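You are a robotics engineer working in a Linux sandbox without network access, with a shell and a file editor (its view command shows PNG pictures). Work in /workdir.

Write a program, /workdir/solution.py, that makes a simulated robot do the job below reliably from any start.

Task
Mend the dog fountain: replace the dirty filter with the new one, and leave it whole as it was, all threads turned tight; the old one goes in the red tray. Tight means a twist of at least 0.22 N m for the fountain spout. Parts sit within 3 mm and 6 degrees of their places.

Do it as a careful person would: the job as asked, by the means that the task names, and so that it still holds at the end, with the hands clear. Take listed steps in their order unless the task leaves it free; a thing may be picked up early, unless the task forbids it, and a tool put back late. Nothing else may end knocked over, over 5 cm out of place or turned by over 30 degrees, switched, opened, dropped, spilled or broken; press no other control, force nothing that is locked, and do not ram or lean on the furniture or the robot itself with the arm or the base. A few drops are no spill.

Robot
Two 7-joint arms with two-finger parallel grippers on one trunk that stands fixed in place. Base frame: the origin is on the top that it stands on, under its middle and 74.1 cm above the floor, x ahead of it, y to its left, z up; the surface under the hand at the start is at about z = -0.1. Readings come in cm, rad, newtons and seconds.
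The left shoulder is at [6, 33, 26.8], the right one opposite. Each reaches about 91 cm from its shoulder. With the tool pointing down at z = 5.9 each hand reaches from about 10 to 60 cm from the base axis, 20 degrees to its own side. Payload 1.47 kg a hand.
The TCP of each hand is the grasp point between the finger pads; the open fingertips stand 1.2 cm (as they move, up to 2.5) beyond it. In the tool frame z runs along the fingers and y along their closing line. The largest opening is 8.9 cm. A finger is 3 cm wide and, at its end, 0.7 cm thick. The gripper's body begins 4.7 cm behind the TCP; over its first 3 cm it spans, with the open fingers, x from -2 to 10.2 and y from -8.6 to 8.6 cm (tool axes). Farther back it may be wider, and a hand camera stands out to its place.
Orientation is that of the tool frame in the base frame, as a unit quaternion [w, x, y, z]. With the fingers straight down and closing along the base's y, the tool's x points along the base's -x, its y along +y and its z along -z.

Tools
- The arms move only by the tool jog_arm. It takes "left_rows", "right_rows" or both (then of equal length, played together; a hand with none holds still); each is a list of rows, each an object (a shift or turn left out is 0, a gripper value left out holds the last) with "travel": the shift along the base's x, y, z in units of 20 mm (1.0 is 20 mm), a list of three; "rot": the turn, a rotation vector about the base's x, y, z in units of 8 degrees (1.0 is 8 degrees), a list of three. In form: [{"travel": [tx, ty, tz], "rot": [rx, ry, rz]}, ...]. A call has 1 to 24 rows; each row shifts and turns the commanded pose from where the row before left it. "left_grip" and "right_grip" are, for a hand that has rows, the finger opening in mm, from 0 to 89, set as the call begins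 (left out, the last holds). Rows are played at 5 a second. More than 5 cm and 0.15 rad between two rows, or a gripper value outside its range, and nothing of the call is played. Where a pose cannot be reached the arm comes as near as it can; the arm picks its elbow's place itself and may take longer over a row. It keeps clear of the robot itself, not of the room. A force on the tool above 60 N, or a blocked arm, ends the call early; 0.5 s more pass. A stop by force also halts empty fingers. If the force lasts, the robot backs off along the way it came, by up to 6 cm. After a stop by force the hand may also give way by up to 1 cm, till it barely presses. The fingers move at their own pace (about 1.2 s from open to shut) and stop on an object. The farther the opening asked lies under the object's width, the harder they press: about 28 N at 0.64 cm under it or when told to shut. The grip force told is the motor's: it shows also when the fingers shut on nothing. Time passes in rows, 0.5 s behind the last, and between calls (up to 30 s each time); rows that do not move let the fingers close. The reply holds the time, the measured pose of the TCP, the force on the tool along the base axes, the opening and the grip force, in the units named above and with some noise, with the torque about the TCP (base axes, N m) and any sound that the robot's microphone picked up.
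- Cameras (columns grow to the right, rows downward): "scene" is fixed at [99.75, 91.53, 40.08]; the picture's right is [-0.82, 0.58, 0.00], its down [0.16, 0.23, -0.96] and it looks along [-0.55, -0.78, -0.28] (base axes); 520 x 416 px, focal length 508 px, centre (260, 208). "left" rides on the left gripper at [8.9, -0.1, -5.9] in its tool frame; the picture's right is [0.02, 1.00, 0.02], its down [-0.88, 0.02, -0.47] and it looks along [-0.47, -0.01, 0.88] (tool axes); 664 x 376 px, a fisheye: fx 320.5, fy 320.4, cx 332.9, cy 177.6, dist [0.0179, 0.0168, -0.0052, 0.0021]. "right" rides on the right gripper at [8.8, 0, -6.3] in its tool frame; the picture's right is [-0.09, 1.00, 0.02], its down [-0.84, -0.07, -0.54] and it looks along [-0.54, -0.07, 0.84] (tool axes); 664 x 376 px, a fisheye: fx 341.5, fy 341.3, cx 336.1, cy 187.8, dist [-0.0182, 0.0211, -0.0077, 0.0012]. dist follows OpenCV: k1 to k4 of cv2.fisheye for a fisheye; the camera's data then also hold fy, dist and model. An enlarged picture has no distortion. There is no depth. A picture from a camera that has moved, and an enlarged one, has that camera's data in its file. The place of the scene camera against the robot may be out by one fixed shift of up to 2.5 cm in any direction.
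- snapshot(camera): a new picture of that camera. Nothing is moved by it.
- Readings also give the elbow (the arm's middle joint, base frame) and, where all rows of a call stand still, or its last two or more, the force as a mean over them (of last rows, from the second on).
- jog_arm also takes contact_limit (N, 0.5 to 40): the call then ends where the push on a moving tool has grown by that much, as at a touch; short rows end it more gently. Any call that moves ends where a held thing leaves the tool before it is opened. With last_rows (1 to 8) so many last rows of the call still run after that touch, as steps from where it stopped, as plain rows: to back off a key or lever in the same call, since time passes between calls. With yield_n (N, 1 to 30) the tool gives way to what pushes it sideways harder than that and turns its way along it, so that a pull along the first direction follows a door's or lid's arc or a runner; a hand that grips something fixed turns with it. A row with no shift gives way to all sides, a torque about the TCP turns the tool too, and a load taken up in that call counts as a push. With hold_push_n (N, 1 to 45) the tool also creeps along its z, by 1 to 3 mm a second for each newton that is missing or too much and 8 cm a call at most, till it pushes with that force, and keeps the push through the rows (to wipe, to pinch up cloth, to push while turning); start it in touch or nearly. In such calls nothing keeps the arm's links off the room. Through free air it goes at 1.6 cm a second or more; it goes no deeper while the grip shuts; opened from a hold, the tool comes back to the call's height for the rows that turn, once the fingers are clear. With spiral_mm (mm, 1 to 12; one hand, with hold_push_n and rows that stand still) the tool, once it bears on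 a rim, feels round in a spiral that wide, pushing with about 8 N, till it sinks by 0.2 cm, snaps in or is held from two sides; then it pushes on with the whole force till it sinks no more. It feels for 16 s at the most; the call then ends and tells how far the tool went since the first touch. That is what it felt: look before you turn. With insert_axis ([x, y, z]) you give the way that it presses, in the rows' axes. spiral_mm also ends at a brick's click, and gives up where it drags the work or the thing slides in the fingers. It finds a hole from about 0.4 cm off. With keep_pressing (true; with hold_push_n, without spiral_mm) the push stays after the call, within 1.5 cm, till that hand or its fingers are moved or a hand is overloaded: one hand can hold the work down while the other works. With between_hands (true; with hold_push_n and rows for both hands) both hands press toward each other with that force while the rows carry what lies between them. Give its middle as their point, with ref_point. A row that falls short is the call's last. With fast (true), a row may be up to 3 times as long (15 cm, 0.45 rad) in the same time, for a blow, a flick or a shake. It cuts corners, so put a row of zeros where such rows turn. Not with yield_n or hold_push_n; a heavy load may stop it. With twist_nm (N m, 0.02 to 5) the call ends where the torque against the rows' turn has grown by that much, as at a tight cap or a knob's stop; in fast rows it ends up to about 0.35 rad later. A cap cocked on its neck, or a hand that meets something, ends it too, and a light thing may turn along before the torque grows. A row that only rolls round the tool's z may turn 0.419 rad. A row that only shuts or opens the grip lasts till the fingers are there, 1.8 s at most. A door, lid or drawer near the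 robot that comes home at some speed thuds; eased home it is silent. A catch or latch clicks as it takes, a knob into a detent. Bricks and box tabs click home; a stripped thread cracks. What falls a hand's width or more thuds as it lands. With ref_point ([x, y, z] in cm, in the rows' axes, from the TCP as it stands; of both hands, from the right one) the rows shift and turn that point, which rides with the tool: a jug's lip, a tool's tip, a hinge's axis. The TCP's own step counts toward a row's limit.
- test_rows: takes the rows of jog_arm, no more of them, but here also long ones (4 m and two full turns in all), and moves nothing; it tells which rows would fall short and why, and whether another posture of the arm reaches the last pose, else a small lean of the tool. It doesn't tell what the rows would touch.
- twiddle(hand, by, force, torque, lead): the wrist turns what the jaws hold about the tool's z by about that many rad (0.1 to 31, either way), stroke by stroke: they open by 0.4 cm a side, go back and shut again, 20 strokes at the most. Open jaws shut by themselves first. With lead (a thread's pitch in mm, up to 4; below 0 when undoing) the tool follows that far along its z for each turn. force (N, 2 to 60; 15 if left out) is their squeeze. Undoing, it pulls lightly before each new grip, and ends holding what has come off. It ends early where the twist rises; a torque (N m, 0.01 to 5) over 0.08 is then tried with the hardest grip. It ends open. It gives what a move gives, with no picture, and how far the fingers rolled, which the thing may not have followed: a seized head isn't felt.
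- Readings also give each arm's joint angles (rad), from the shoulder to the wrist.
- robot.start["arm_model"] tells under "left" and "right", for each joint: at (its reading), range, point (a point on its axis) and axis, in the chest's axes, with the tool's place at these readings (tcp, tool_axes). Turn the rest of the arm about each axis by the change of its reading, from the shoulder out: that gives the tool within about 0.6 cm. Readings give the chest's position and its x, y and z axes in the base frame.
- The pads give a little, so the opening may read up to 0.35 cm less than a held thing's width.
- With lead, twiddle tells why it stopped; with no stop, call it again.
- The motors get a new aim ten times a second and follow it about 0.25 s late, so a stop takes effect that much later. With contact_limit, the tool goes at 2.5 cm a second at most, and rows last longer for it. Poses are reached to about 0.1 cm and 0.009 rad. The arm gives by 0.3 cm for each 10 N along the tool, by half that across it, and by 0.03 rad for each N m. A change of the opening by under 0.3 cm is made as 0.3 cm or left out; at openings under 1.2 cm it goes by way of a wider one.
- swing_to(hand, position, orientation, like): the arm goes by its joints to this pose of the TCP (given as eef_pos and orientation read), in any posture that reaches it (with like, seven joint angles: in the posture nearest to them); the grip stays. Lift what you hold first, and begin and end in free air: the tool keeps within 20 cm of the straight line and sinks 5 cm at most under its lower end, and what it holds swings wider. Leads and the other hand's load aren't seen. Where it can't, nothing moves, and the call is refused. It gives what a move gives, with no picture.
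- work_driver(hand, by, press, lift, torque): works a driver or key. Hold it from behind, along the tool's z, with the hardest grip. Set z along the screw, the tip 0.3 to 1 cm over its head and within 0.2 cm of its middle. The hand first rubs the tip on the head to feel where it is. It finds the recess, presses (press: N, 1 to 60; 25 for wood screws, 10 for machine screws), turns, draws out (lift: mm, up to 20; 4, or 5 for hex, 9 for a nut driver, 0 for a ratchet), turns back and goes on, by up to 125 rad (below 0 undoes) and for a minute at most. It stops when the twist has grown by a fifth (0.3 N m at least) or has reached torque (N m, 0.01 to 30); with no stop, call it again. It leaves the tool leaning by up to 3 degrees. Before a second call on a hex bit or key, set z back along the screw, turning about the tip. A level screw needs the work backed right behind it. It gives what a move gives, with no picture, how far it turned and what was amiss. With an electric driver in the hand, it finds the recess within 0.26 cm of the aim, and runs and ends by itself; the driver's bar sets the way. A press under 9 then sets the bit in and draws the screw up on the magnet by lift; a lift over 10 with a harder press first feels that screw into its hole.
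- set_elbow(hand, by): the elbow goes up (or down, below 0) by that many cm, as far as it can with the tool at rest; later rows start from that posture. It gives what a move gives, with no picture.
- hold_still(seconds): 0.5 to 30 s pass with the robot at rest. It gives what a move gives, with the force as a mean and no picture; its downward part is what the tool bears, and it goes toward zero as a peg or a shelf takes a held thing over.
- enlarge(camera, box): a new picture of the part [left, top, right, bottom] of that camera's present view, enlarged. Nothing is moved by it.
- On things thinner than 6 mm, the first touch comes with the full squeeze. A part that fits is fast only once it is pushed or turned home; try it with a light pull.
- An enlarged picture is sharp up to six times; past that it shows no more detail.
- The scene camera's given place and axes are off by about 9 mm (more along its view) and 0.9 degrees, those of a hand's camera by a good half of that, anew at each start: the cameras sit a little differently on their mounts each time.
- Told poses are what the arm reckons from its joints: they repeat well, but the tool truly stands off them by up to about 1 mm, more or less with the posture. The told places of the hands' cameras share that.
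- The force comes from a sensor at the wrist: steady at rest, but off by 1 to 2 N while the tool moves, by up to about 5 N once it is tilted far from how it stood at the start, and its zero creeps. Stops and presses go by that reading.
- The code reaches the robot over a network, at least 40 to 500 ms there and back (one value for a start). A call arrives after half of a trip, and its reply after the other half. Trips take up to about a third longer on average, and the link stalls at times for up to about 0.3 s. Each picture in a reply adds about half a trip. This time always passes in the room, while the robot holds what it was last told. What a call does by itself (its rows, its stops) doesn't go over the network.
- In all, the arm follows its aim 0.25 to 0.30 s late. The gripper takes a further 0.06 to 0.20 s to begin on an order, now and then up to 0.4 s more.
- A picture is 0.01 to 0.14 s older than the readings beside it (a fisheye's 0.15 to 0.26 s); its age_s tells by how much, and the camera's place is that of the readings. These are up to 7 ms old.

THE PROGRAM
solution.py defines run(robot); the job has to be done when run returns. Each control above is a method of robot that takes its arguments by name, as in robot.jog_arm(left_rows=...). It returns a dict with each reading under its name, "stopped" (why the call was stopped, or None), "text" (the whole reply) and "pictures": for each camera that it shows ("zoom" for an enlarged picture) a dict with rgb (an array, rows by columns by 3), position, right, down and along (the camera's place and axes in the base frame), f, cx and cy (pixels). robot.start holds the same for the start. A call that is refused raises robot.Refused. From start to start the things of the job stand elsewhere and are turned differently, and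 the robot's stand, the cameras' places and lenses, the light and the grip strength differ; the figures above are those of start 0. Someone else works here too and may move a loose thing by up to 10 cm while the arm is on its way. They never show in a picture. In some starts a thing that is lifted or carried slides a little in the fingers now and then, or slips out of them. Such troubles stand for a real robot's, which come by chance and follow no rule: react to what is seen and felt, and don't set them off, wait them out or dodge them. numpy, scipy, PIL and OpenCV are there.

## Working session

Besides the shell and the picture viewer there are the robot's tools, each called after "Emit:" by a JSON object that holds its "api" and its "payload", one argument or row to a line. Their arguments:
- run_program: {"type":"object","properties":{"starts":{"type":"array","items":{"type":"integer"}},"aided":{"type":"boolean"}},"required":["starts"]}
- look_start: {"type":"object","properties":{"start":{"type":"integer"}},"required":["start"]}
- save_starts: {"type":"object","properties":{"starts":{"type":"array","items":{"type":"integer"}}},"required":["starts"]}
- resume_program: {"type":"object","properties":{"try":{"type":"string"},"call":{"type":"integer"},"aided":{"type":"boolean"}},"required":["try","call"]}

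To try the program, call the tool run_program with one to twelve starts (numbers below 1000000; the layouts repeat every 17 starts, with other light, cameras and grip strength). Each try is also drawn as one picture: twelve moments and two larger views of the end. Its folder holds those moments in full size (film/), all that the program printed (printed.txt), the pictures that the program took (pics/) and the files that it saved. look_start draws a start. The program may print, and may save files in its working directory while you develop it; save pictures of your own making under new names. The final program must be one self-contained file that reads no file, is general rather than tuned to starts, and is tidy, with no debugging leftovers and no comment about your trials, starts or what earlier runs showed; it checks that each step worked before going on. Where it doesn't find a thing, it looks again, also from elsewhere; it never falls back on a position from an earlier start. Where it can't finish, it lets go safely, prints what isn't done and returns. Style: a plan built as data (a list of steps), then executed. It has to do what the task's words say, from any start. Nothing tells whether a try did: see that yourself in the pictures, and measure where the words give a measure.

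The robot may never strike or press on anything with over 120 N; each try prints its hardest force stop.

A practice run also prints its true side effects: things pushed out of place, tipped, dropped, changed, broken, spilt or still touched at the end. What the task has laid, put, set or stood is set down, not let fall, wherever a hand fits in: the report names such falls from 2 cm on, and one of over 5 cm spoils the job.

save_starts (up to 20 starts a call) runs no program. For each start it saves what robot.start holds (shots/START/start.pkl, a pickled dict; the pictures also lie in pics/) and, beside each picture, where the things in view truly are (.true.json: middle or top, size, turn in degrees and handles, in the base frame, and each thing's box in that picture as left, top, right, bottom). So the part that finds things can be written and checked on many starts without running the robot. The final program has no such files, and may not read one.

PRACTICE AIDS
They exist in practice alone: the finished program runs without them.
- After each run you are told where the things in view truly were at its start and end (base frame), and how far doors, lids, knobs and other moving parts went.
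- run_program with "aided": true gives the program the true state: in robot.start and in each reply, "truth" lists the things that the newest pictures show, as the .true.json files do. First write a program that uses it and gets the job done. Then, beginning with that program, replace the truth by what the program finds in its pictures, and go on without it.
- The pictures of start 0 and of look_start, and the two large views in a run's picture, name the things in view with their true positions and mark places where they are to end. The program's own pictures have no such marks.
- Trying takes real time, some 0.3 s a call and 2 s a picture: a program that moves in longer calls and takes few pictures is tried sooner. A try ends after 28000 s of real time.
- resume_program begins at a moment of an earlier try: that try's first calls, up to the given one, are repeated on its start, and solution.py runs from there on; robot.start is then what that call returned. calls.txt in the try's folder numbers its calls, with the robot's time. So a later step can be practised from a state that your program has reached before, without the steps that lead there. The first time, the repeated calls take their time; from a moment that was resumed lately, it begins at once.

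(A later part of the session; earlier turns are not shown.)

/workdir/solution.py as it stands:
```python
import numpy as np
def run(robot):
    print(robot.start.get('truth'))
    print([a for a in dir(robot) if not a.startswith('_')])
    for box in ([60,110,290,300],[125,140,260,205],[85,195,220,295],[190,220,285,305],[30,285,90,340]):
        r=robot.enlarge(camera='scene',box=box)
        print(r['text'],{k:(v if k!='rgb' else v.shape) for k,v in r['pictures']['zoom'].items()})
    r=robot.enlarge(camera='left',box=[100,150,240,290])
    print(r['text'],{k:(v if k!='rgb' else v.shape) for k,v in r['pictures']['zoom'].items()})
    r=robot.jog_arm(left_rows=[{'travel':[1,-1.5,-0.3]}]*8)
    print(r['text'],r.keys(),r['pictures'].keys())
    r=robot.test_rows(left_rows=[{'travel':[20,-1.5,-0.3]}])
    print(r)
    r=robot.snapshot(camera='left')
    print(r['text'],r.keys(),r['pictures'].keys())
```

Emit:
{"api": "run_program", "payload": {
  "starts": [0],
  "aided": true
}}

```text
start 0: the program ran to its end; ended at 7 s after 9 calls; force stops 0; side effects: none; picture: runs/002_start0/film.png
truly, at the start (base frame, cm): fountain bowl middle [57.9, 28.3, 5.9], turned -166.0 degrees; new filter middle [83.3, 19.3, 2.0], turned -120.0 degrees; filter cage middle [57.9, 28.3, 5.7], turned -166.0 degrees; drinking dish middle [57.9, 28.3, 8.9], turned -166.0 degrees; fountain spout middle [57.9, 28.3, 11.7], turned -113.0 degrees; dirty filter middle [57.9, 28.3, 5.4], turned -166.0 degrees; fountain scrap top [17.2, 13.4, 0.3], turned -168.0 degrees; dog fountain leaflet middle [54.2, 1.8, 13.2], turned -171.0 degrees; red tray middle [17.2, 13.4, 1.6], turned -168.0 degrees; yellow t-shirt middle [61.4, -24.2, 3.1], its own corners (two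 of the hem, then the upper outer ends) [[60.5, -16.3, 0.1], [61.8, -23.5, 0.1], [51.9, -29.7, 0.0], [68.8, -18.3, 0.0]], the middle of its top edge [59.7, -32.7, 0.4], 20% lying open
truly, at the end (base frame, cm): fountain bowl middle [57.9, 28.3, 5.9], turned -166.0 degrees; new filter middle [83.3, 19.3, 2.0], turned -120.0 degrees; filter cage middle [57.9, 28.3, 5.7], turned -166.0 degrees; drinking dish middle [57.9, 28.3, 8.9], turned -166.0 degrees; fountain spout middle [57.9, 28.3, 11.7], turned -113.0 degrees; dirty filter middle [57.9, 28.3, 5.4], turned -166.0 degrees; fountain scrap top [17.2, 13.4, 0.3], turned -168.0 degrees; dog fountain leaflet middle [54.2, 1.8, 13.2], turned -171.0 degrees; red tray middle [17.2, 13.4, 1.6], turned -168.0 degrees; yellow t-shirt middle [61.4, -24.2, 3.1], its own corners (two of the hem, then the upper outer ends) [[60.5, -16.3, 0.1], [61.8, -23.5, 0.1], [51.9, -29.7, 0.0], [68.8, -18.3, 0.0]], the middle of its top edge [59.7, -32.7, 0.4], 20% lying open; green parts tray middle [89.5, 17.2, 0.5], turned -177.0 degrees
ft_eef_pos', 'left_orientation', 'left_wrist_force', 'left_moment', 'left_width', 'left_grasp_force', 'left_joint angles', 'left_elbow', 'right_eef_pos', 'right_orientation', 'right_wrist_force', 'right_moment', 'right_width', 'right_grasp_force', 'right_joint angles', 'right_elbow', "left joints allow a turn about the tool's z of", 'chest position', 'chest axes', 'truth', 'pictures']) dict_keys([])
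{'stopped': None, 'text': 'left hand would fall short: row 1 (row 1: joint 7 at its end (1 is at the shoulder); short by 23.6 cm and 0.0 rad; no clear posture reaches the last pose from here)', 'left hand would fall short': 'row 1 (row 1: joint 7 at its end (1 is at the shoulder); short by 23.6 cm and 0.0 rad; no clear posture reaches the last pose from here)', 'truth': [{'name': 'fountain bowl', 'centre': [57.9, 28.3, 5.9], 'size': [19.7, 19.7, 12.0], 'yaw': -166.0, 'tilt': 0, 'foot_top_z': [-0.1, 12.0]}, {'name': 'new filter', 'centre': [83.3, 19.3, 2.0], 'size': [4.6, 4.6, 3.4], 'yaw': -120.0, 'tilt': 0, 'foot_top_z': [0.3, 3.7]}, {'name': 'filter cage', 'centre': [57.9, 28.3, 5.7], 'size': [5.5, 5.5, 3.9], 'yaw': -166.0, 'tilt': 0, 'foot_top_z': [3.7, 7.6]}, {'name': 'drinking dish', 'centre': [57.9, 28.3, 8.9], 'size': [12.8, 12.5, 2.4], 'yaw': -166.0, 'tilt': 0, 'foot_top_z': [7.6, 10.1]}, {'name': 'fountain spout', 'centre': [57.9, 28.3, 11.7], 'size': [3.0, 3.0, 2.7], 'yaw': -113.0, 'tilt': 0, 'foot_top_z': [10.3, 13.0]}, {'name': 'dirty filter', 'centre': [57.9, 28.3, 5.4], 'size': [4.6, 4.6, 3.4], 'yaw': -166.0, 'tilt': 0, 'foot_top_z': [3.7, 7.1]}, {'name': 'fountain scrap', 'top': [17.2, 13.4, 0.3], 'size': [12.2, 12.2], 'yaw': -168.0}, {'name': 'dog fountain leaflet', 'centre': [54.2, 1.8, 13.2], 'size': [42.0, 19.3, 26.5], 'yaw': -171.0, 'tilt': 0, 'foot_top_z': [-0.1, 26.5]}, {'name': 'red tray', 'centre': [17.2, 13.4, 1.6], 'size': [12.8, 12.8, 3.3], 'yaw': -168.0, 'tilt': 0, 'foot_top_z': [-0.1, 3.3]}, {'name': 'yellow t-shirt', 'centre': [61.4, -24.2, 3.1], 'corners': [[49.9, -29.6, 0.8], [57.6, -34.3, 0.1], [71.0, -16.6, 0.3], [66.0, -13.8, 0.3]], 'top_z': 11.0, 'own_corners': [[60.5, -16.3, 0.1], [61.8, -23.5, 0.1], [51.9, -29.7, 0.0], [68.8, -18.3, 0.0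]], 'lies_open': 0.2, 'neck': [59.7, -32.7, 0.4]}, {'name': 'green parts tray', 'centre': [89.5, 17.2, 0.5], 'size': [24.0, 25.9, 1.2], 'yaw': -177.0, 'tilt': 0, 'foot_top_z': [-0.1, 1.1]}], 'pictures': {}}
taken dict_keys(['stopped', 'text', 'taken', 'truth', 'pictures']) dict_keys(['left'])
```

```bash
cd /workdir; ls runs/002_start0 runs/002_start0/pics; cat runs/002_start0/calls.txt; cut -c1-700 runs/002_start0/printed.txt | tail -n +2 | head -50; python3 -c "
from PIL import Image
import glob
fs=sorted(glob.glob('runs/002_start0/pics/*.png'))
for f in fs: print(f,Image.open(f).size)
"
```

```text
runs/002_start0:
calls.txt
film
film.png
pics
printed.txt
solution.py

runs/002_start0/pics:
000_left.json
000_left.png
000_right.json
000_right.png
000_scene.json
000_scene.png
001_zoom.json
001_zoom.png
002_zoom.json
002_zoom.png
003_zoom.json
003_zoom.png
004_zoom.json
004_zoom.png
005_zoom.json
005_zoom.png
006_zoom.json
006_zoom.png
010_left.json
010_left.png
1 0.2 s enlarge
2 0.6 s enlarge
3 1.1 s enlarge
4 1.6 s enlarge
5 2.1 s enlarge
6 2.5 s enlarge
7 5.8 s jog_arm
8 6.1 s test_rows
9 6.4 s snapshot
['Refused', 'start']
2.19 times; it has an f, cx and cy of its own {'position': array([99.75, 91.53, 40.08]), 'right': array([-0.8165,  0.5773,  0.    ]), 'down': array([ 0.1612,  0.228 , -0.9602]), 'along': array([-0.5543, -0.7841, -0.2792]), 'f': 1112.5, 'cx': 446.1, 'cy': 214.6, 'age_s': 0.096, 'rgb': (416, 520, 3)}
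3.85 times; it has an f, cx and cy of its own {'position': array([99.75, 91.53, 40.08]), 'right': array([-0.8165,  0.5773,  0.    ]), 'down': array([ 0.1612,  0.228 , -0.9602]), 'along': array([-0.5543, -0.7841, -0.2792]), 'f': 1957.1, 'cx': 520.0, 'cy': 344.7, 'age_s': 0.104, 'rgb': (416, 520, 3)}
3.85 times; it has an f, cx and cy of its own {'position': array([99.75, 91.53, 40.08]), 'right': array([-0.8165,  0.5773,  0.    ]), 'down': array([ 0.1612,  0.228 , -0.9602]), 'along': array([-0.5543, -0.7841, -0.2792]), 'f': 1957.1, 'cx': 674.1, 'cy': 65.5, 'age_s': 0.118, 'rgb': (416, 520, 3)}
4.89 times; it has an f, cx and cy of its own {'position': array([99.75, 91.53, 40.08]), 'right': array([-0.8165,  0.5773,  0.    ]), 'down': array([ 0.1612,  0.228 , -0.9602]), 'along': array([-0.5543, -0.7841, -0.2792]), 'f': 2486.7, 'cx': 370.1, 'cy': -58.7, 'age_s': 0.106, 'rgb': (416, 520, 3)}
7.56 times; it has an f, cx and cy of its own {'position': array([99.75, 91.53, 40.08]), 'right': array([-0.8165,  0.5773,  0.    ]), 'down': array([ 0.1612,  0.228 , -0.9602]), 'along': array([-0.5543, -0.7841, -0.2792]), 'f': 3843.1, 'cx': 1772.7, 'cy': -582.4, 'age_s': 0.091, 'rgb': (416, 520, 3)}
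3.36 times; it has an f, cx and cy of its own {'position': array([31.88, 52.64, 38.4 ]), 'right': array([-0.0193,  0.9997, -0.0143]), 'down': array([0.8837, 0.0237, 0.4675]), 'along': array([ 0.4677, -0.0036, -0.8839]), 'f': 1077.0, 'cx': 985.3, 'cy': 149.7, 'age_s': 0.179, 'rgb': (664, 664, 3)}
time: 5.8
left_eef_pos: [56.68, 28.83, 27.65]
left_orientation: [0.0, 0.0, 1.0, 0.001]
left_wrist_force: [-0.3, 0.4, 0.6]
left_moment: [-0.06, -0.06, 0.01]
left_width: 8.89
left_grasp_force: 0.1
left_joint angles: [-1.909, -0.311, 1.836, 1.766, 0.311, 1.302, 2.997]
left_elbow: [14.21, 25.0, 54.3]
right_eef_pos: [39.05, 3.0, 28.68]
right_orientation: [0.0, 0.0, 1.0, 0.0]
right_wrist_force: [0.2, 0.1, 0.0]
right_moment: [-0.02, 0.03, 0.0]
right_width: 8.89
right_grasp_force: 0.0
right_joint angles: [0.761, 0.033, 0.068, 1.831, -0.003, 1.276, -2.311]
right_elbow: [10.28, -28.41, 55.9]
left joints allow a turn about the tool's z of: [6.109, -0.524]
chest position: [-0.01, -0.0, 26.8]
chest axes: [[1.0, 0.0, 0.0], [0.0, 1.0, 0.0], [0.0, 0.0, 1.0]] dict_keys(['stopped', 'text', 'time', 'left_eef_pos', 'left_orientation', 'left_wrist_force', 'left_moment', 'left_width', 'left_grasp_force', 'left_joint angles', 'left_elbow', 'right_eef_pos', 'right_orientation', 'right_wrist_force', 'right_moment', 'right_width', 'right_grasp_force', 'right_joint angles', 'right_elbow', "left joints allow a turn about the tool's z of", 'chest position', 'chest axes', 'truth', 'pictures']) dict_keys([])
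{'stopped': None, 'text': 'left hand would fall short: row 1 (row 1: joint 7 at its end (1 is at the shoulder); short by 23.6 cm and 0.0 rad; no clear posture reaches the last pose from here)', 'left hand would fall short': 'row 1 (row 1: joint 7 at its end (1 is at the shoulder); short by 23.6 cm and 0.0 rad; no clear posture reaches the last pose from here)', 'truth': [{'name': 'fountain bowl', 'centre': [57.9, 28.3, 5.9], 'size': [19.7, 19.7, 12.0], 'yaw': -166.0, 'tilt': 0, 'foot_top_z': [-0.1, 12.0]}, {'name': 'new filter', 'centre': [83.3, 19.3, 2.0], 'size': [4.6, 4.6, 3.4], 'yaw': -120.0, 'tilt': 0, 'foot_top_z': [0.3, 3.7]}, {'name': 'filter cage', 'centre': [57.9, 28.3, 5.7], 'size
taken dict_keys(['stopped', 'text', 'taken', 'truth', 'pictures']) dict_keys(['left'])
runs/002_start0/pics/000_left.png (664, 376)
runs/002_start0/pics/000_right.png (664, 376)
runs/002_start0/pics/000_scene.png (520, 416)
runs/002_start0/pics/001_zoom.png (520, 416)
runs/002_start0/pics/002_zoom.png (520, 416)
runs/002_start0/pics/003_zoom.png (520, 416)
runs/002_start0/pics/004_zoom.png (520, 416)
runs/002_start0/pics/005_zoom.png (520, 416)
runs/002_start0/pics/006_zoom.png (664, 664)
runs/002_start0/pics/010_left.png (664, 376)
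```

```bash
cd /workdir; mkdir -p tools; cat > tools/mont.py <<'E'
import sys
from PIL import Image, ImageDraw
def mont(fs,out,cols=3,w=520):
    ims=[Image.open(f).convert('RGB') if isinstance(f,str) else Image.fromarray(f) for f in fs]
    ims=[im.resize((w,int(im.height*w/im.width)),Image.LANCZOS) if im.width!=w else im for im in ims]
    rows=[ims[i:i+cols] for i in range(0,len(ims),cols)]
    hs=[max(i.height for i in r) for r in rows]
    W=Image.new('RGB',(w*min(cols,len(ims)),sum(hs)))
    y=0;k=0
    for r,h in zip(rows,hs):
        for i,im in enumerate(r):
            W.paste(im,(i*w,y))
            if isinstance(fs[k],str): ImageDraw.Draw(W).text((i*w+3,y+3),'/'.join(fs[k].split('/')[-3:]),fill=(255,255,0))
            k+=1
        y+=h
    W.save(out)
if __name__=='__main__':
    mont(sys.argv[3:],'/tmp/m.png',int(sys.argv[1]),int(sys.argv[2]))
E
python3 tools/mont.py 3 520 runs/002_start0/pics/00[1-6]_zoom.png runs/002_start0/pics/010_left.png
```

```text
(no output)
```

View /tmp/m.png

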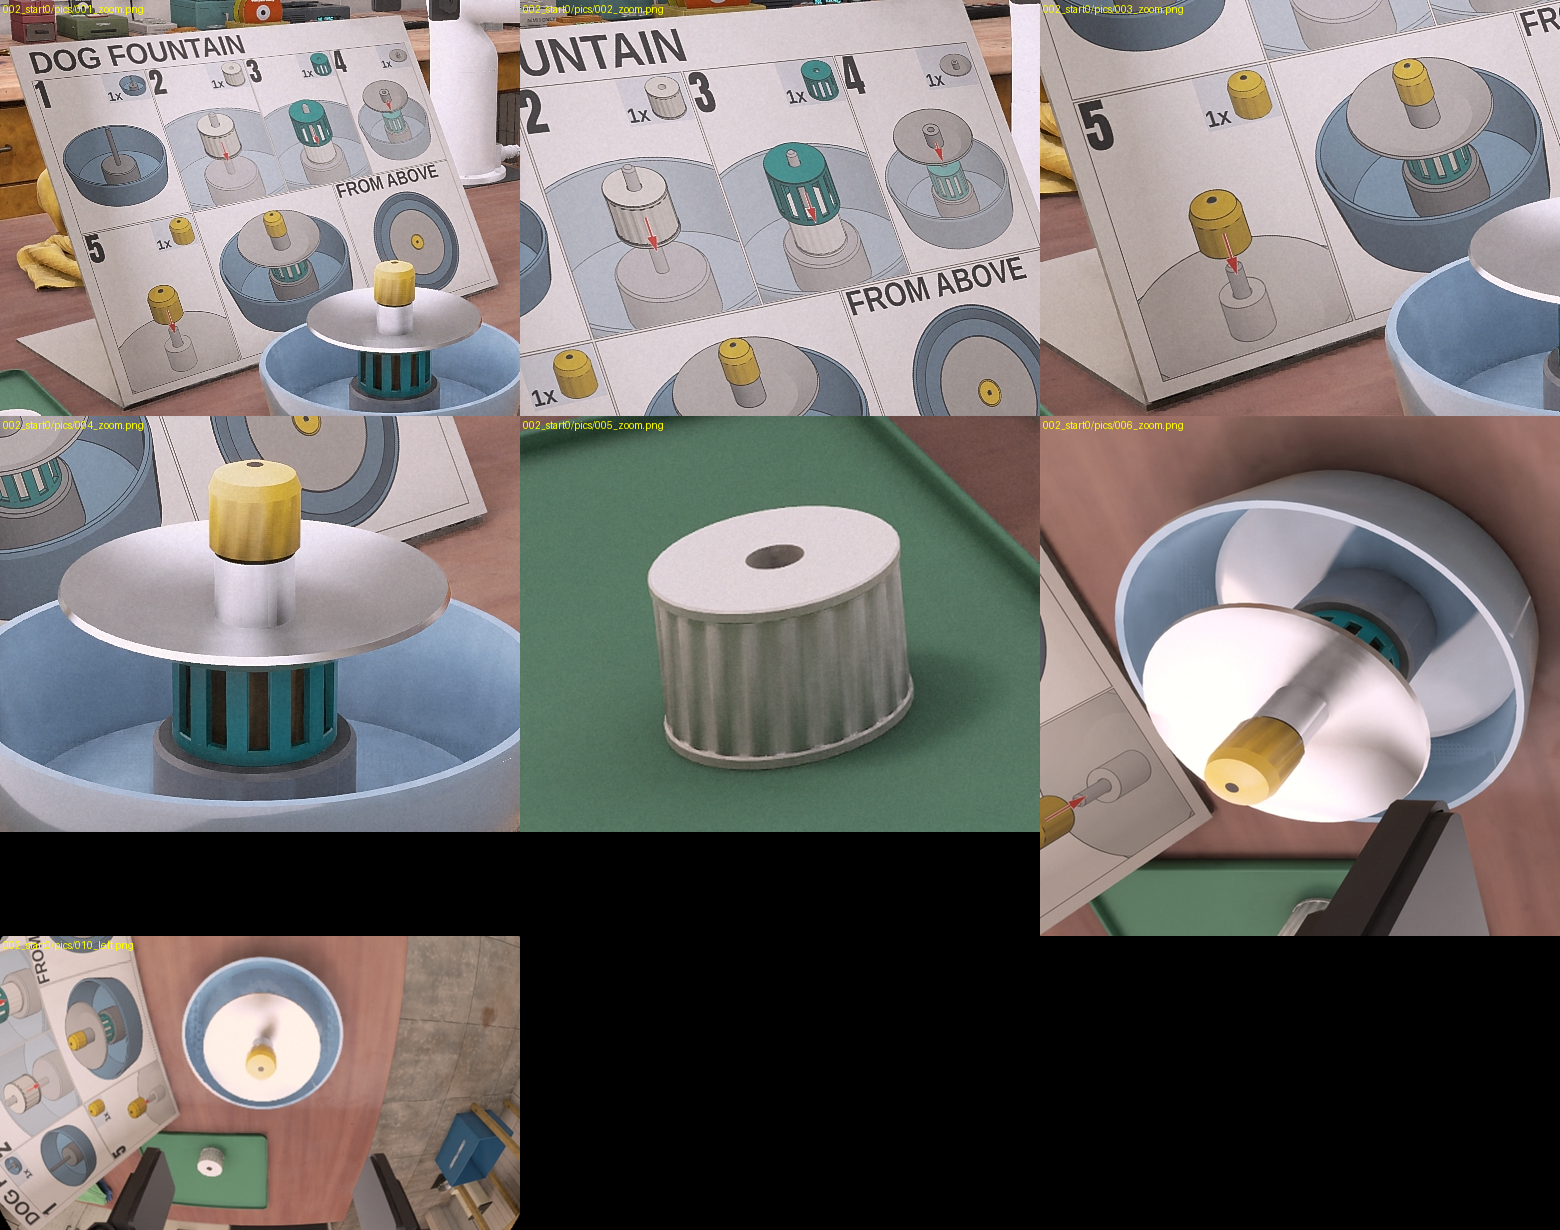

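```bash
cd /workdir; cat > tools/kin.py <<'E'
import numpy as np, pickle, json
from scipy.spatial.transform import Rotation as Rot
from scipy.optimize import least_squares
def load(i):
    s=pickle.load(open(f'/workdir/shots/{i}/start.pkl','rb'))
    T={}
    for c in ['scene','left','right']:
        for t in json.load(open(f'/workdir/shots/{i}/pics/000_{c}.true.json'))['things']: T[t['name']]=t
    return s,T
class Arm:
    def __init__(s,start,hand):
        m=start['arm_model'][hand]
        s.at=np.array(m['at']);s.rng=np.array(m['range']);s.pt=np.array(m['point']);s.ax=np.array(m['axis'])
        s.ax/=np.linalg.norm(s.ax,axis=1)[:,None]
        s.tcp=np.array(m['tcp']);s.R=np.array(m['tool_axes']).T
        s.c=np.array(start['chest position'])
    def fk(s,q,pts=False):
        R=np.eye(3);t=np.zeros(3);P=[]
        for i in range(7):
            Ri=Rot.from_rotvec(s.ax[i]*(q[i]-s.at[i])).as_matrix()
            P.append(R@s.pt[i]+t+s.c)
            t=t+R@(s.pt[i]-Ri@s.pt[i]);R=R@Ri
        if pts: return np.array(P)
        return R@s.tcp+t+s.c,R@s.R
    def ik(s,p,R,q0):
        def f(q):
            a,b=s.fk(q)
            return np.r_[a-p,30*Rot.from_matrix(b@R.T).as_rotvec(),0.01*(q-q0)]
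        r=least_squares(f,q0,bounds=(s.rng[:,0],s.rng[:,1]))
        return r.x,np.linalg.norm(r.fun[:6])
E
cat > /tmp/r.py <<'E'
import sys; sys.path.insert(0,'/workdir/tools')
from kin import *
np.set_printoptions(precision=2,suppress=True)
s,T=load(0);A=Arm(s,'left')
print(A.fk(np.array([-1.909, -0.311, 1.836, 1.766, 0.311, 1.302, 2.997])))
for h in ['left','right']:
  A=Arm(s,h)
  print(A.fk(np.zeros(7)),A.fk(np.zeros(7),True))
for i in range(17):
    s,T=load(i)
    p=np.array(T['new filter']['centre'])
    out=[]
    for sh in ([6,33,26.8],[6,-33,26.8]):
        d=p+[0,0,0.8]-sh; r=np.hypot(*d[:2]);o=[]
        for tilt in (0,20,30,40,50,60,70):
            a=np.radians(tilt); z=np.array([np.sin(a),-np.cos(a)]); x=np.array([np.cos(a),np.sin(a)])
            w=np.array([r,d[2]])-24.7*z-7.6*x
            o.append(np.linalg.norm(w)-64.88)
        out.append((round(r,1),np.array(o)))
    print(i,p,*out[0],*out[1], 'bowl',np.hypot(*(np.array(T['fountain bowl']['centre'][:2])-[6,33])).round(1))
E
python3 /tmp/r.py
```

```text
(array([56.72, 28.8 , 27.71]), array([[-1., -0.,  0.],
       [-0.,  1.,  0.],
       [-0.,  0., -1.]]))
(array([ -4.12,  33.  , 115.03]), array([[-1.,  0., -0.],
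       [-0., -1., -0.],
       [-0., -0.,  1.]])) [[  5.99  33.    26.8 ]
 [  5.99  33.    26.8 ]
 [  5.99  33.    56.1 ]
 [ 11.23  33.    56.1 ]
 [  3.48  33.    90.35]
 [  3.48  33.    90.35]
 [ -4.12  33.   100.05]]
(array([ -4.11, -33.  , 115.04]), array([[-1.,  0., -0.],
       [-0., -1., -0.],
       [-0., -0.,  1.]])) [[  5.99 -33.    26.8 ]
 [  5.99 -33.    26.8 ]
 [  5.99 -33.    56.11]
 [ 11.24 -33.    56.11]
 [  3.49 -33.    90.36]
 [  3.49 -33.    90.36]
 [ -4.11 -33.   100.06]]
0 [83.3 19.3  2. ] 78.5 [ 6.03 -1.87 -4.96 -7.21 -8.43 -8.53 -7.51] 93.3 [20.85 12.93  9.79  7.44  6.03  5.66  6.35] bowl 52.1
1 [72.4 -5.5  1.9] 76.8 [  4.28  -3.62  -6.69  -8.91 -10.1  -10.15  -9.07] 71.9 [ -0.61  -8.49 -11.54 -13.71 -14.81 -14.73 -13.49] bowl 39.9
2 [81.6  3.1  1.9] 81.3 [ 8.82  0.92 -2.17 -4.44 -5.7  -5.85 -4.89] 83.8 [11.3   3.4   0.29 -1.99 -3.29 -3.49 -2.59] bowl 40.5
3 [78.1 -2.7  1.8] 80.5 [ 7.98  0.08 -3.   -5.25 -6.49 -6.62 -5.63] 78.2 [ 5.73 -2.16 -5.24 -7.46 -8.67 -8.75 -7.7 ] bowl 40.7
4 [83.9 10.2  1.3] 81.2 [ 8.69  0.83 -2.24 -4.46 -5.68 -5.79 -4.78] 89.1 [16.6   8.72  5.62  3.34  2.01  1.75  2.57] bowl 45.1
5 [81.8 10.1  2.2] 79.2 [ 6.71 -1.21 -4.31 -6.57 -7.82 -7.96 -6.96] 87.2 [14.72  6.8   3.67  1.34 -0.02 -0.31  0.5 ] bowl 48.6
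6 [86.8  1.9  2.2] 86.6 [14.1   6.18  3.05  0.73 -0.62 -0.9  -0.08] 88.0 [15.54  7.62  4.48  2.15  0.78  0.48  1.27] bowl 46.3
7 [78.1  2.8  1.7] 78.2 [ 5.69 -2.19 -5.26 -7.48 -8.68 -8.75 -7.69] 80.5 [ 8.02  0.13 -2.95 -5.19 -6.43 -6.55 -5.55] bowl 48.6
8 [89.8 10.8  1.5] 86.7 [14.21  6.33  3.23  0.95 -0.36 -0.59  0.27] 94.6 [22.08 14.18 11.06  8.73  7.33  6.97  7.67] bowl 44.7
9 [85.  -1.6  2.3] 86.2 [13.77  5.84  2.71  0.39 -0.97 -1.25 -0.43] 85.0 [12.54  4.61  1.48 -0.83 -2.17 -2.43 -1.58] bowl 47.0
10 [80.5 -1.1  1.8] 81.9 [ 9.45  1.56 -1.53 -3.79 -5.06 -5.22 -4.27] 81.0 [ 8.56  0.67 -2.42 -4.67 -5.92 -6.07 -5.09] bowl 48.5
11 [77.4 28.4  1.9] 71.5 [ -0.93  -8.81 -11.86 -14.03 -15.12 -15.03 -13.78] 94.2 [21.69 13.78 10.64  8.29  6.87  6.49  7.18] bowl 43.1
12 [88.5  5.5  1.9] 87.0 [14.48  6.58  3.46  1.16 -0.18 -0.45  0.38] 91.0 [18.56 10.65  7.52  5.19  3.81  3.47  4.22] bowl 51.3
13 [86.9 -4.5  1.8] 89.2 [16.69  8.79  5.67  3.35  2.    1.7   2.49] 85.8 [13.29  5.4   2.29 -0.   -1.32 -1.56 -0.69] bowl 50.9
14 [73.8 26.7  1.1] 68.1 [ -4.39 -12.2  -15.18 -17.23 -18.17 -17.91 -16.46] 90.3 [17.86  9.99  6.9   4.61  3.29  3.02  3.83] bowl 37.3
15 [83.4  7.5  1.2] 81.5 [ 9.01  1.16 -1.91 -4.13 -5.34 -5.45 -4.44] 87.4 [14.88  7.01  3.92  1.65  0.36  0.13  1.  ] bowl 47.2
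16 [83.6 12.5  2.1] 80.3 [ 7.79 -0.12 -3.23 -5.49 -6.75 -6.9  -5.93] 90.0 [17.48  9.56  6.42  4.09  2.7   2.38  3.13] bowl 46.5
```

Emit:
{"api": "save_starts", "payload": {
  "starts": [17,18,19,20,21,22,23,24,25,26,27,28,29,30,31,32,33,47,64,81]
}}

```text
shots/17: start.pkl, pics/000_scene.true.json, pics/000_right.true.json, pics/000_left.true.json
shots/18: start.pkl, pics/000_scene.true.json, pics/000_right.true.json, pics/000_left.true.json
shots/19: start.pkl, pics/000_scene.true.json, pics/000_right.true.json, pics/000_left.true.json
shots/20: start.pkl, pics/000_scene.true.json, pics/000_right.true.json, pics/000_left.true.json
shots/21: start.pkl, pics/000_scene.true.json, pics/000_right.true.json, pics/000_left.true.json
shots/22: start.pkl, pics/000_scene.true.json, pics/000_right.true.json, pics/000_left.true.json
shots/23: start.pkl, pics/000_scene.true.json, pics/000_right.true.json, pics/000_left.true.json
shots/24: start.pkl, pics/000_scene.true.json, pics/000_right.true.json, pics/000_left.true.json
shots/25: start.pkl, pics/000_scene.true.json, pics/000_right.true.json, pics/000_left.true.json
shots/26: start.pkl, pics/000_scene.true.json, pics/000_right.true.json, pics/000_left.true.json
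shots/27: start.pkl, pics/000_scene.true.json, pics/000_right.true.json, pics/000_left.true.json
shots/28: start.pkl, pics/000_scene.true.json, pics/000_right.true.json, pics/000_left.true.json
shots/29: start.pkl, pics/000_scene.true.json, pics/000_right.true.json, pics/000_left.true.json
shots/30: start.pkl, pics/000_scene.true.json, pics/000_right.true.json, pics/000_left.true.json
shots/31: start.pkl, pics/000_scene.true.json, pics/000_right.true.json, pics/000_left.true.json
shots/32: start.pkl, pics/000_scene.true.json, pics/000_right.true.json, pics/000_left.true.json
shots/33: start.pkl, pics/000_scene.true.json, pics/000_right.true.json, pics/000_left.true.json
shots/47: start.pkl, pics/000_scene.true.json, pics/000_right.true.json, pics/000_left.true.json
shots/64: start.pkl, pics/000_scene.true.json, pics/000_right.true.json, pics/000_left.true.json
shots/81: start.pkl, pics/000_scene.true.json, pics/000_right.true.json, pics/000_left.true.json
```

```bash
cd /workdir; cat > /tmp/r.py <<'E'
import sys; sys.path.insert(0,'/workdir/tools')
from kin import *
for i in [0,17,1,18,2,19,3,20,4,21,5,22,6,23,7,24,8,25,9,26,10,27,11,28,12,29,13,30,47,64,81,14,31,15,32,16,33]:
    s,T=load(i)
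    print(i,T['new filter']['centre'],T['new filter']['size'],T['new filter']['tilt'],T['fountain bowl']['centre'],T['dog fountain leaflet']['centre'],T['fountain spout']['yaw']-T['fountain bowl']['yaw'],round(T['fountain spout']['foot_top_z'][0]-T['drinking dish']['foot_top_z'][1],2),s['left_eef_pos'],s['left_joint angles'][6], s['pictures']['scene']['position'],[(n,t['centre'],t['size'],t['yaw']) for n,t in T.items() if 'green' in n])
E
python3 /tmp/r.py
```

```text
0 [83.3, 19.3, 2.0] [4.6, 4.6, 3.4] 0 [57.9, 28.3, 5.9] [54.2, 1.8, 13.2] 53.0 0.2 [40.71, 52.75, 32.42] 2.599 [99.75 91.53 40.08] []
17 [83.3, 19.3, 2.0] [4.6, 4.6, 3.4] 0 [57.9, 28.3, 5.9] [54.2, 1.8, 13.2] 53.0 0.2 [35.98, 42.12, 33.68] 2.573 [140.57 153.8   44.93] []
1 [72.4, -5.5, 1.9] [5.3, 5.3, 3.9] 0 [43.9, 20.5, 6.4] [33.3, -10.0, 12.8] -68.0 0.2 [42.99, 35.23, 37.41] -2.587 [158.12  54.45  50.49] []
18 [72.4, -5.5, 1.9] [5.3, 5.3, 3.9] 0 [43.9, 20.5, 6.4] [33.3, -10.0, 12.8] -68.0 0.2 [39.77, 38.88, 28.88] -2.346 [139.05  84.22  63.02] []
2 [81.6, 3.1, 1.9] [4.7, 4.7, 3.5] 0 [45.6, 24.5, 5.9] [48.5, -7.3, 13.0] 0.0 0.0 [39.69, 35.45, 37.34] 2.73 [153.54  79.72  45.76] []
19 [81.6, 3.0, 1.9] [4.7, 4.7, 3.5] 0 [45.6, 24.5, 5.9] [48.5, -7.3, 13.0] 0.0 0.0 [43.35, 40.04, 29.04] 2.761 [129.78  54.01  30.8 ] [('green parts tray', [84.3, 6.5, 0.4], [25.0, 27.0, 1.2], -156.0)]
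3 [78.1, -2.7, 1.8] [4.8, 4.8, 3.5] 0 [45.9, 24.9, 5.9] [43.6, -15.2, 12.9] -126.0 0.1 [45.17, 46.57, 31.01] 2.553 [148.13  55.9   78.17] []
20 [78.1, -2.7, 1.8] [4.8, 4.8, 3.5] 0 [45.9, 24.9, 5.9] [43.6, -15.2, 12.9] -126.0 0.1 [39.37, 50.51, 38.34] 2.482 [186.88  98.63  50.28] []
4 [83.9, 10.2, 1.3] [5.2, 5.2, 3.8] 0 [49.5, 21.1, 5.8] [49.1, -9.4, 12.3] -129.0 0.1 [47.7, 43.8, 32.76] 2.803 [149.22  85.44  38.17] []
21 [83.9, 10.2, 1.3] [5.2, 5.2, 3.8] 0 [49.5, 21.1, 5.8] [49.1, -9.4, 12.3] -129.0 0.1 [32.14, 33.31, 38.3] -2.449 [156.03  59.13  56.1 ] []
5 [81.8, 10.1, 2.2] [5.1, 5.1, 3.7] 0 [53.7, 23.5, 6.6] [46.1, -8.2, 13.2] 0.0 0.0 [37.68, 33.35, 32.71] -2.58 [154.93  67.2   45.06] []
22 [81.8, 10.1, 2.2] [5.1, 5.1, 3.7] 0 [53.7, 23.5, 6.6] [46.1, -8.2, 13.2] 0.0 0.0 [33.8, 31.62, 38.44] 2.712 [176.4   69.94 100.9 ] []
6 [86.8, 1.9, 2.2] [5.2, 5.2, 3.8] 0 [49.9, 18.2, 6.8] [52.0, -12.7, 13.2] 0.0 0.0 [44.65, 37.01, 31.47] -2.735 [158.92  72.97  40.2 ] []
23 [86.8, 1.9, 2.2] [5.2, 5.2, 3.8] 0 [49.9, 18.2, 6.8] [52.0, -12.7, 13.2] 0.0 0.0 [40.18, 39.94, 32.37] 2.772 [134.51  41.76  34.96] []
7 [78.1, 2.8, 1.7] [4.6, 4.6, 3.3] 0 [51.1, 14.8, 5.6] [32.9, -13.8, 12.9] -73.0 0.1 [41.95, 31.97, 27.49] -2.424 [120.97  34.37  50.47] []
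24 [78.1, 2.8, 1.7] [4.6, 4.6, 3.3] 0 [51.1, 14.8, 5.6] [32.9, -13.8, 12.9] -73.0 0.1 [37.98, 26.47, 35.38] -2.351 [121.64  39.23  45.34] []
8 [89.8, 10.8, 1.5] [4.6, 4.6, 3.4] 0 [47.4, 16.2, 5.4] [55.6, -10.4, 12.7] 0.0 0.0 [40.73, 38.97, 33.47] 2.683 [120.01  67.51  35.75] []
25 [89.8, 10.8, 1.5] [4.6, 4.6, 3.4] 0 [47.4, 16.2, 5.4] [55.6, -10.4, 12.7] 0.0 0.0 [35.55, 29.67, 36.68] -2.295 [121.36  61.68  43.71] []
9 [85.0, -1.6, 2.3] [5.3, 5.3, 3.9] 0 [49.3, 14.8, 6.9] [49.0, -18.9, 13.2] -259.0 0.1 [39.36, 24.34, 34.38] -2.496 [126.31  46.65  43.  ] []
26 [85.0, -1.6, 2.3] [5.3, 5.3, 3.9] 0 [49.3, 14.8, 6.9] [49.0, -18.9, 13.2] -259.0 0.1 [44.41, 38.89, 30.05] 2.663 [166.46  31.08  48.33] []
10 [80.5, -1.1, 1.8] [4.6, 4.6, 3.4] 0 [50.3, 13.3, 5.7] [44.4, -12.3, 13.0] 249.0 0.1 [38.21, 26.17, 28.98] -2.77 [35.45 42.09 96.86] []
27 [80.5, -1.1, 1.8] [4.6, 4.6, 3.4] 0 [50.3, 13.3, 5.7] [44.4, -12.3, 13.0] 249.0 0.1 [39.81, 23.55, 32.14] -2.784 [147.3   42.74  76.91] []
11 [77.4, 28.4, 1.9] [4.7, 4.7, 3.5] 0 [48.8, 27.8, 6.0] [52.4, -0.7, 13.1] 92.0 0.0 [36.41, 53.98, 36.63] 2.433 [118.12 117.98  38.55] []
28 [77.4, 28.4, 1.9] [4.7, 4.7, 3.5] 0 [48.8, 27.8, 6.0] [52.4, -0.7, 13.1] 92.0 0.0 [40.01, 50.09, 33.68] 2.531 [101.85  85.26  34.75] []
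12 [88.5, 5.5, 1.9] [5.2, 5.2, 3.8] 0 [54.5, 16.4, 6.4] [55.5, -8.5, 12.9] -60.0 0.2 [39.44, 24.2, 34.27] -2.791 [124.97  55.2   42.92] []
29 [88.5, 5.5, 1.9] [5.2, 5.2, 3.8] 0 [54.5, 16.4, 6.4] [55.5, -8.5, 12.9] -60.0 0.2 [31.79, 22.89, 39.66] -2.41 [156.27  64.7   64.44] []
13 [86.9, -4.5, 1.8] [4.6, 4.6, 3.4] 0 [53.5, 14.8, 5.8] [52.8, -12.4, 13.0] -275.0 0.0 [43.67, 37.2, 36.64] 2.798 [133.76  39.32  36.93] []
30 [86.9, -4.5, 1.8] [4.6, 4.6, 3.4] 0 [53.5, 14.8, 5.8] [52.8, -12.4, 13.0] -275.0 0.0 [34.8, 30.5, 36.55] -2.276 [141.5   76.99  78.15] []
47 [86.9, -4.5, 1.8] [4.6, 4.6, 3.4] 0 [53.5, 14.8, 5.8] [52.8, -12.4, 13.0] -275.0 0.0 [33.72, 19.99, 37.28] -2.597 [128.87  52.11  37.14] []
64 [86.9, -4.5, 1.8] [4.6, 4.6, 3.4] 0 [53.5, 14.8, 5.8] [52.8, -12.4, 13.0] -275.0 0.0 [36.17, 28.85, 34.5] -2.8 [137.68  27.92  35.17] []
81 [86.9, -4.5, 1.8] [4.6, 4.6, 3.4] 0 [53.5, 14.8, 5.8] [52.8, -12.4, 13.0] -275.0 0.0 [39.56, 23.96, 31.68] -2.672 [154.52  65.23  62.56] []
14 [73.8, 26.7, 1.1] [4.6, 4.6, 3.4] 0 [42.2, 23.9, 5.0] [47.7, -1.8, 12.3] -213.0 0.1 [38.57, 43.31, 30.18] 2.628 [165.32 110.46  60.62] []
31 [73.8, 26.7, 1.1] [4.6, 4.6, 3.4] 0 [42.2, 23.9, 5.0] [47.7, -1.8, 12.3] -213.0 0.1 [38.34, 45.83, 37.43] 2.532 [113.9   56.25  39.36] []
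15 [83.4, 7.5, 1.2] [4.7, 4.7, 3.5] 0 [49.4, 14.5, 5.3] [48.8, -13.9, 12.3] -262.0 0.1 [38.27, 26.06, 30.27] -2.578 [194.08  76.84  42.43] []
32 [83.4, 7.5, 1.2] [4.7, 4.7, 3.5] 0 [49.4, 14.5, 5.3] [48.8, -13.9, 12.3] -262.0 0.1 [32.38, 22.02, 35.89] -2.447 [113.28  60.24  51.41] []
16 [83.6, 12.5, 2.1] [4.9, 4.9, 3.6] 0 [52.1, 27.0, 6.3] [52.0, -2.9, 13.1] -121.0 0.2 [43.42, 45.43, 32.95] 2.695 [130.04  45.87  37.55] []
33 [83.6, 12.6, 2.1] [4.9, 4.9, 3.6] 0 [52.1, 27.0, 6.3] [52.0, -2.9, 13.1] -121.0 0.2 [38.94, 42.91, 32.81] 2.649 [121.54  66.83  38.62] []
```

```bash
cd /workdir; mkdir -p exp; cat > exp/lib.py <<'E'
import numpy as np, cv2, pickle
from scipy.spatial.transform import Rotation as Rot
np.set_printoptions(precision=2,suppress=True,linewidth=200)
SH=np.array([6,33,26.8])
def Rq(q): return Rot.from_quat([q[1],q[2],q[3],q[0]]).as_matrix()
def qR(R):
    x,y,z,w=Rot.from_matrix(R).as_quat(); return [float(w),float(x),float(y),float(z)]
def tool(yaw,tilt=0):
    return (Rot.from_euler('z',yaw)*Rot.from_euler('y',-tilt)).as_matrix()@np.diag([1,-1,-1.])
def bearing(p): return np.arctan2(p[1]-SH[1],p[0]-SH[0])
def project(c,P):
    d=np.atleast_2d(P)-c['position']; x,y,z=d@c['right'],d@c['down'],d@c['along']
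    if c.get('model')=='fisheye':
        r=np.hypot(x,y)+1e-12; th=np.arctan2(r,z);k=c['dist']
        t=th*(1+k[0]*th**2+k[1]*th**4+k[2]*th**6+k[3]*th**8)
        return np.c_[c['cx']+c['f']*t*x/r,c['cy']+c['fy']*t*y/r]
    return np.c_[c['cx']+c['f']*x/z,c['cy']+c['f']*y/z]
class H:
    def __init__(s,robot):
        s.r=robot; s.T={}; s.st={}
        s.up(robot.start)
        if 'left_eef_pos' not in s.st: s.up(robot.hold_still(seconds=0.5))
    def up(s,r,tag=None):
        for t in r.get('truth',[]) or []: s.T[t['name']]=t
        if 'left_eef_pos' in r:
            s.st=r; s.p=np.array(r['left_eef_pos']); s.R=Rq(r['left_orientation'])
            if tag:
                extra={k:v for k,v in r.items() if not k.startswith(('left_','right_','chest','left joints')) and k not in('text','truth','pictures','time') and v is not None}
                print(tag,'t',r['time'],s.p,'F',r['left_wrist_force'],'M',r['left_moment'],'w',r['left_width'],r['left_grasp_force'],'q',np.array(r['left_joint angles']),extra or '')
        return r
    def rows(s,p,R,step=2.5,rstep=0.12):
        d=np.array(p,float)-s.p; w=Rot.from_matrix(R@s.R.T).as_rotvec() if R is not None else np.zeros(3)
        n=int(max(1,np.ceil(np.linalg.norm(d)/step),np.ceil(np.linalg.norm(w)/rstep)))
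        return [{'travel':(d/n/2).tolist(),'rot':(np.degrees(w)/n/8).tolist()}]*n
    def move(s,p,R=None,step=2.5,grip=None,tag='move',still=0,**k):
        rows=s.rows(p,R,step)+[{}]*still
        if grip is not None: k['left_grip']=float(grip)
        for i in range(0,len(rows),24):
            r=s.up(s.r.jog_arm(left_rows=rows[i:i+24],**k),tag)
            if r['stopped']: break
        return r
    def grip(s,mm,n=1): return s.up(s.r.jog_arm(left_rows=[{}]*n,left_grip=float(mm)),'grip')
    def swing(s,p,R,like=None):
        k={} if like is None else {'like':[float(x) for x in like]}
        return s.up(s.r.swing_to(hand='left',position=[float(x) for x in p],orientation=qR(R),**k),'swing')
    def snap(s,cam='left'): return s.up(s.r.snapshot(camera=cam))['pictures'][cam]
    def zoom(s,cam,c,P,half):
        u=project(c,P)[0]; h,w=c['rgb'].shape[:2]
        b=[max(0,u[0]-half),max(0,u[1]-half),min(w,u[0]+half),min(h,u[1]+half)]
        return s.up(s.r.enlarge(camera=cam,box=[int(x) for x in b]))['pictures']['zoom']
    def tr(s,*ns):
        for n in ns:
            for k,t in s.T.items():
                if n in k: print('   truth',k,t.get('centre'),t.get('yaw'),t.get('tilt'),t.get('foot_top_z'))
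    def C(s,n):
        return [np.array(t['centre']) for k,t in s.T.items() if n in k][0]
    def top(s,n):
        return [np.array(t['centre'][:2]+[t['foot_top_z'][1]]) for k,t in s.T.items() if n in k][0]
E
cat > exp/e1.py <<'E'
def run(robot):
    h=H(robot); sc=robot.start['pictures']['scene']
    sp=h.top('spout'); b=bearing(sp); R=tool(b)
    h.swing(sp+[0,0,20],R,[-b,0.2,0,1.8,0,1.2,0])
    h.snap(); h.snap('scene'); h.tr('green')
    h.move(sp+[0,0,8],R); h.snap()
    h.move(sp+[0,0,3],R,grip=50); h.snap()
    h.move(sp+[0,0,0.2],R,step=1); h.snap(); h.zoom('scene',sc,sp,60)
    h.grip(24); h.snap(); h.zoom('scene',sc,sp,60)
    for i in range(2):
        r=h.up(robot.twiddle(hand='left',by=-20,force=25,torque=0.8,lead=-2),'twiddle')
        print(r['text'])
        h.zoom('scene',sc,sp,60); h.tr('spout','bowl','dish')
        if r['left_grasp_force']>5: break
E
cat exp/lib.py exp/e1.py > solution.py
```

```text
(no output)
```

Emit:
{"api": "run_program", "payload": {
  "starts": [0],
  "aided": true
}}

```text
start 0: the program ran to its end; ended at 102 s after 17 calls; force stops 0; side effects: fountain spout is still touched; picture: runs/004_start0/film.png
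truly, at the start (base frame, cm): fountain bowl middle [57.9, 28.3, 5.9], turned -166.0 degrees; new filter middle [83.3, 19.3, 2.0], turned -120.0 degrees; filter cage middle [57.9, 28.3, 5.7], turned -166.0 degrees; drinking dish middle [57.9, 28.3, 8.9], turned -166.0 degrees; fountain spout middle [57.9, 28.3, 11.7], turned -113.0 degrees; dirty filter middle [57.9, 28.3, 5.4], turned -166.0 degrees; fountain scrap top [17.2, 13.4, 0.3], turned -168.0 degrees; dog fountain leaflet middle [54.2, 1.8, 13.2], turned -171.0 degrees; red tray middle [17.2, 13.4, 1.6], turned -168.0 degrees; yellow t-shirt middle [61.4, -24.2, 3.1], its own corners (two of the hem, then the upper outer ends) [[60.5, -16.3, 0.1], [61.8, -23.5, 0.1], [51.9, -29.7, 0.0], [68.8, -18.3, 0.0]], the middle of its top edge [59.7, -32.7, 0.4], 20% lying open
truly, at the end (base frame, cm): fountain bowl middle [57.9, 28.4, 5.9], turned -163.0 degrees; new filter middle [83.3, 19.3, 2.0], turned -120.0 degrees; filter cage middle [57.9, 28.4, 5.7], turned -163.0 degrees; drinking dish middle [57.9, 28.4, 8.9], turned -163.0 degrees; fountain spout middle [57.9, 28.4, 12.7], turned -131.0 degrees; dirty filter middle [57.9, 28.4, 5.4], turned -163.0 degrees; fountain scrap top [17.2, 13.4, 0.3], turned -168.0 degrees; dog fountain leaflet middle [54.2, 1.8, 13.2], turned -171.0 degrees; green parts tray middle [89.5, 17.2, 0.5], turned -177.0 degrees; red tray middle [17.2, 13.4, 1.6], turned -168.0 degrees; yellow t-shirt middle [61.4, -24.2, 3.1], its own corners (two of the hem, then the upper outer ends) [[60.5, -16.3, 0.1], [61.8, -23.5, 0.1], [51.9, -29.7, 0.0], [68.8, -18.3, 0.0]], the middle of its top edge [59.7, -32.7, 0.4], 20% lying open
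7.96 28.33 13.2 ] F [-0.1, 0.1, 0.3] M [-0.02, -0.02, -0.02] w 2.96 16.5 q [ 0.08  0.28  0.01  1.97 -0.    0.89  0.  ] 
twiddle t 82.5 [57.96 28.37 13.8 ] F [0.0, 0.1, 0.2] M [-0.02, 0.0, 0.01] w 4.45 0.2 q [ 0.38  0.29 -0.3   1.96  0.1   0.92  2.72] {'fingers rolled': -15.359, 'strokes': 6}
time: 82.5
left_eef_pos: [57.96, 28.37, 13.8]
left_orientation: [-0.004, 0.219, 0.976, 0.004]
left_wrist_force: [0.0, 0.1, 0.2]
left_mean force: [-0.15, -0.04, 0.07]
left_moment: [-0.02, 0.0, 0.01]
left_width: 4.45
left_grasp_force: 0.2
left_joint angles: [0.375, 0.286, -0.305, 1.962, 0.098, 0.915, 2.721]
left_elbow: [18.8, 29.71, 53.49]
right_eef_pos: [39.05, 2.98, 28.68]
right_orientation: [0.0, 0.0, 1.0, 0.0]
right_wrist_force: [0.1, -0.1, 0.2]
right_mean force: [-0.04, -0.12, 0.17]
right_moment: [0.01, 0.01, 0.0]
right_width: 8.89
right_grasp_force: 0.0
right_joint angles: [0.761, 0.035, 0.068, 1.831, -0.003, 1.276, -2.311]
right_elbow: [10.28, -28.41, 55.9]
chest position: [-0.01, -0.0, 26.8]
chest axes: [[1.0, 0.0, 0.0], [0.0, 1.0, 0.0], [0.0, 0.0, 1.0]]
fingers rolled: -15.359
strokes: 6
   truth fountain spout [57.8, 28.4, 12.1] 49.0 0 [10.8, 13.5]
   truth fountain bowl [57.8, 28.4, 5.9] -163.0 0 [-0.1, 12.0]
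   truth drinking dish [57.8, 28.4, 8.9] -163.0 0 [7.6, 10.1]
twiddle t 101.1 [57.95 28.41 14.45] F [-0.1, -0.2, 0.0] M [0.03, -0.01, 0.02] w 2.96 27.8 q [ 0.38  0.28 -0.3   1.95  0.09  0.93  2.73] {'stopped': 'it has come off its thread and is still held', 'fingers rolled': -3.142, 'strokes': 2}
time: 101.1
left_eef_pos: [57.95, 28.41, 14.45]
left_orientation: [-0.004, 0.219, 0.976, 0.004]
left_wrist_force: [-0.1, -0.2, 0.0]
left_moment: [0.03, -0.01, 0.02]
left_width: 2.96
left_grasp_force: 27.8
left_joint angles: [0.375, 0.278, -0.305, 1.953, 0.093, 0.932, 2.726]
left_elbow: [18.51, 29.81, 53.6]
right_eef_pos: [39.05, 2.98, 28.68]
right_orientation: [0.0, 0.0, 1.0, 0.0]
right_wrist_force: [0.0, -0.1, 0.2]
right_moment: [0.01, 0.01, 0.0]
right_width: 8.89
right_grasp_force: 0.1
right_joint angles: [0.761, 0.035, 0.07, 1.831, -0.003, 1.276, -2.311]
right_elbow: [10.28, -28.41, 55.9]
chest position: [-0.01, -0.0, 26.8]
chest axes: [[1.0, 0.0, 0.0], [0.0, 1.0, 0.0], [0.0, 0.0, 1.0]]
fingers rolled: -3.142
strokes: 2
stopped: it has come off its thread and is still held
   truth fountain spout [57.9, 28.4, 12.7] -131.0 1 [11.3, 14.1]
   truth fountain bowl [57.9, 28.4, 5.9] -163.0 0 [-0.1, 12.0]
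   truth drinking dish [57.9, 28.4, 8.9] -163.0 0 [7.6, 10.1]
```

```bash
cd /workdir; head -8 runs/004_start0/printed.txt; python3 tools/mont.py 3 600 $(ls runs/004_start0/pics/*.png | tail -n +4)
```

```text
swing t 3.8 [57.89 28.29 32.94] F [-0.4, 0.1, 0.1] M [0.0, -0.03, 0.01] w 8.89 0.0 q [ 0.03  0.15  0.07  1.57 -0.01  1.43  0.01] 
move t 6.8 [57.87 28.29 21.11] F [0.1, 0.0, 0.0] M [-0.01, 0.01, 0.01] w 8.89 0.0 q [ 0.03  0.18  0.07  1.87 -0.02  1.09  0.01] 
move t 8.7 [57.9  28.31 15.94] F [-0.1, -0.1, 0.3] M [0.01, -0.02, 0.0] w 5.02 0.0 q [ 0.03  0.24  0.07  1.94 -0.02  0.96  0.02] 
move t 10.6 [57.93 28.34 13.15] F [-0.1, 0.0, 0.1] M [-0.02, -0.01, 0.0] w 5.02 0.0 q [ 0.08  0.28  0.01  1.97 -0.    0.89  0.01] 
grip t 13.8 [57.96 28.33 13.2 ] F [-0.1, 0.1, 0.3] M [-0.02, -0.02, -0.02] w 2.96 16.5 q [ 0.08  0.28  0.01  1.97 -0.    0.89  0.  ] 
twiddle t 82.5 [57.96 28.37 13.8 ] F [0.0, 0.1, 0.2] M [-0.02, 0.0, 0.01] w 4.45 0.2 q [ 0.38  0.29 -0.3   1.96  0.1   0.92  2.72] {'fingers rolled': -15.359, 'strokes': 6}
time: 82.5
left_eef_pos: [57.96, 28.37, 13.8]
```

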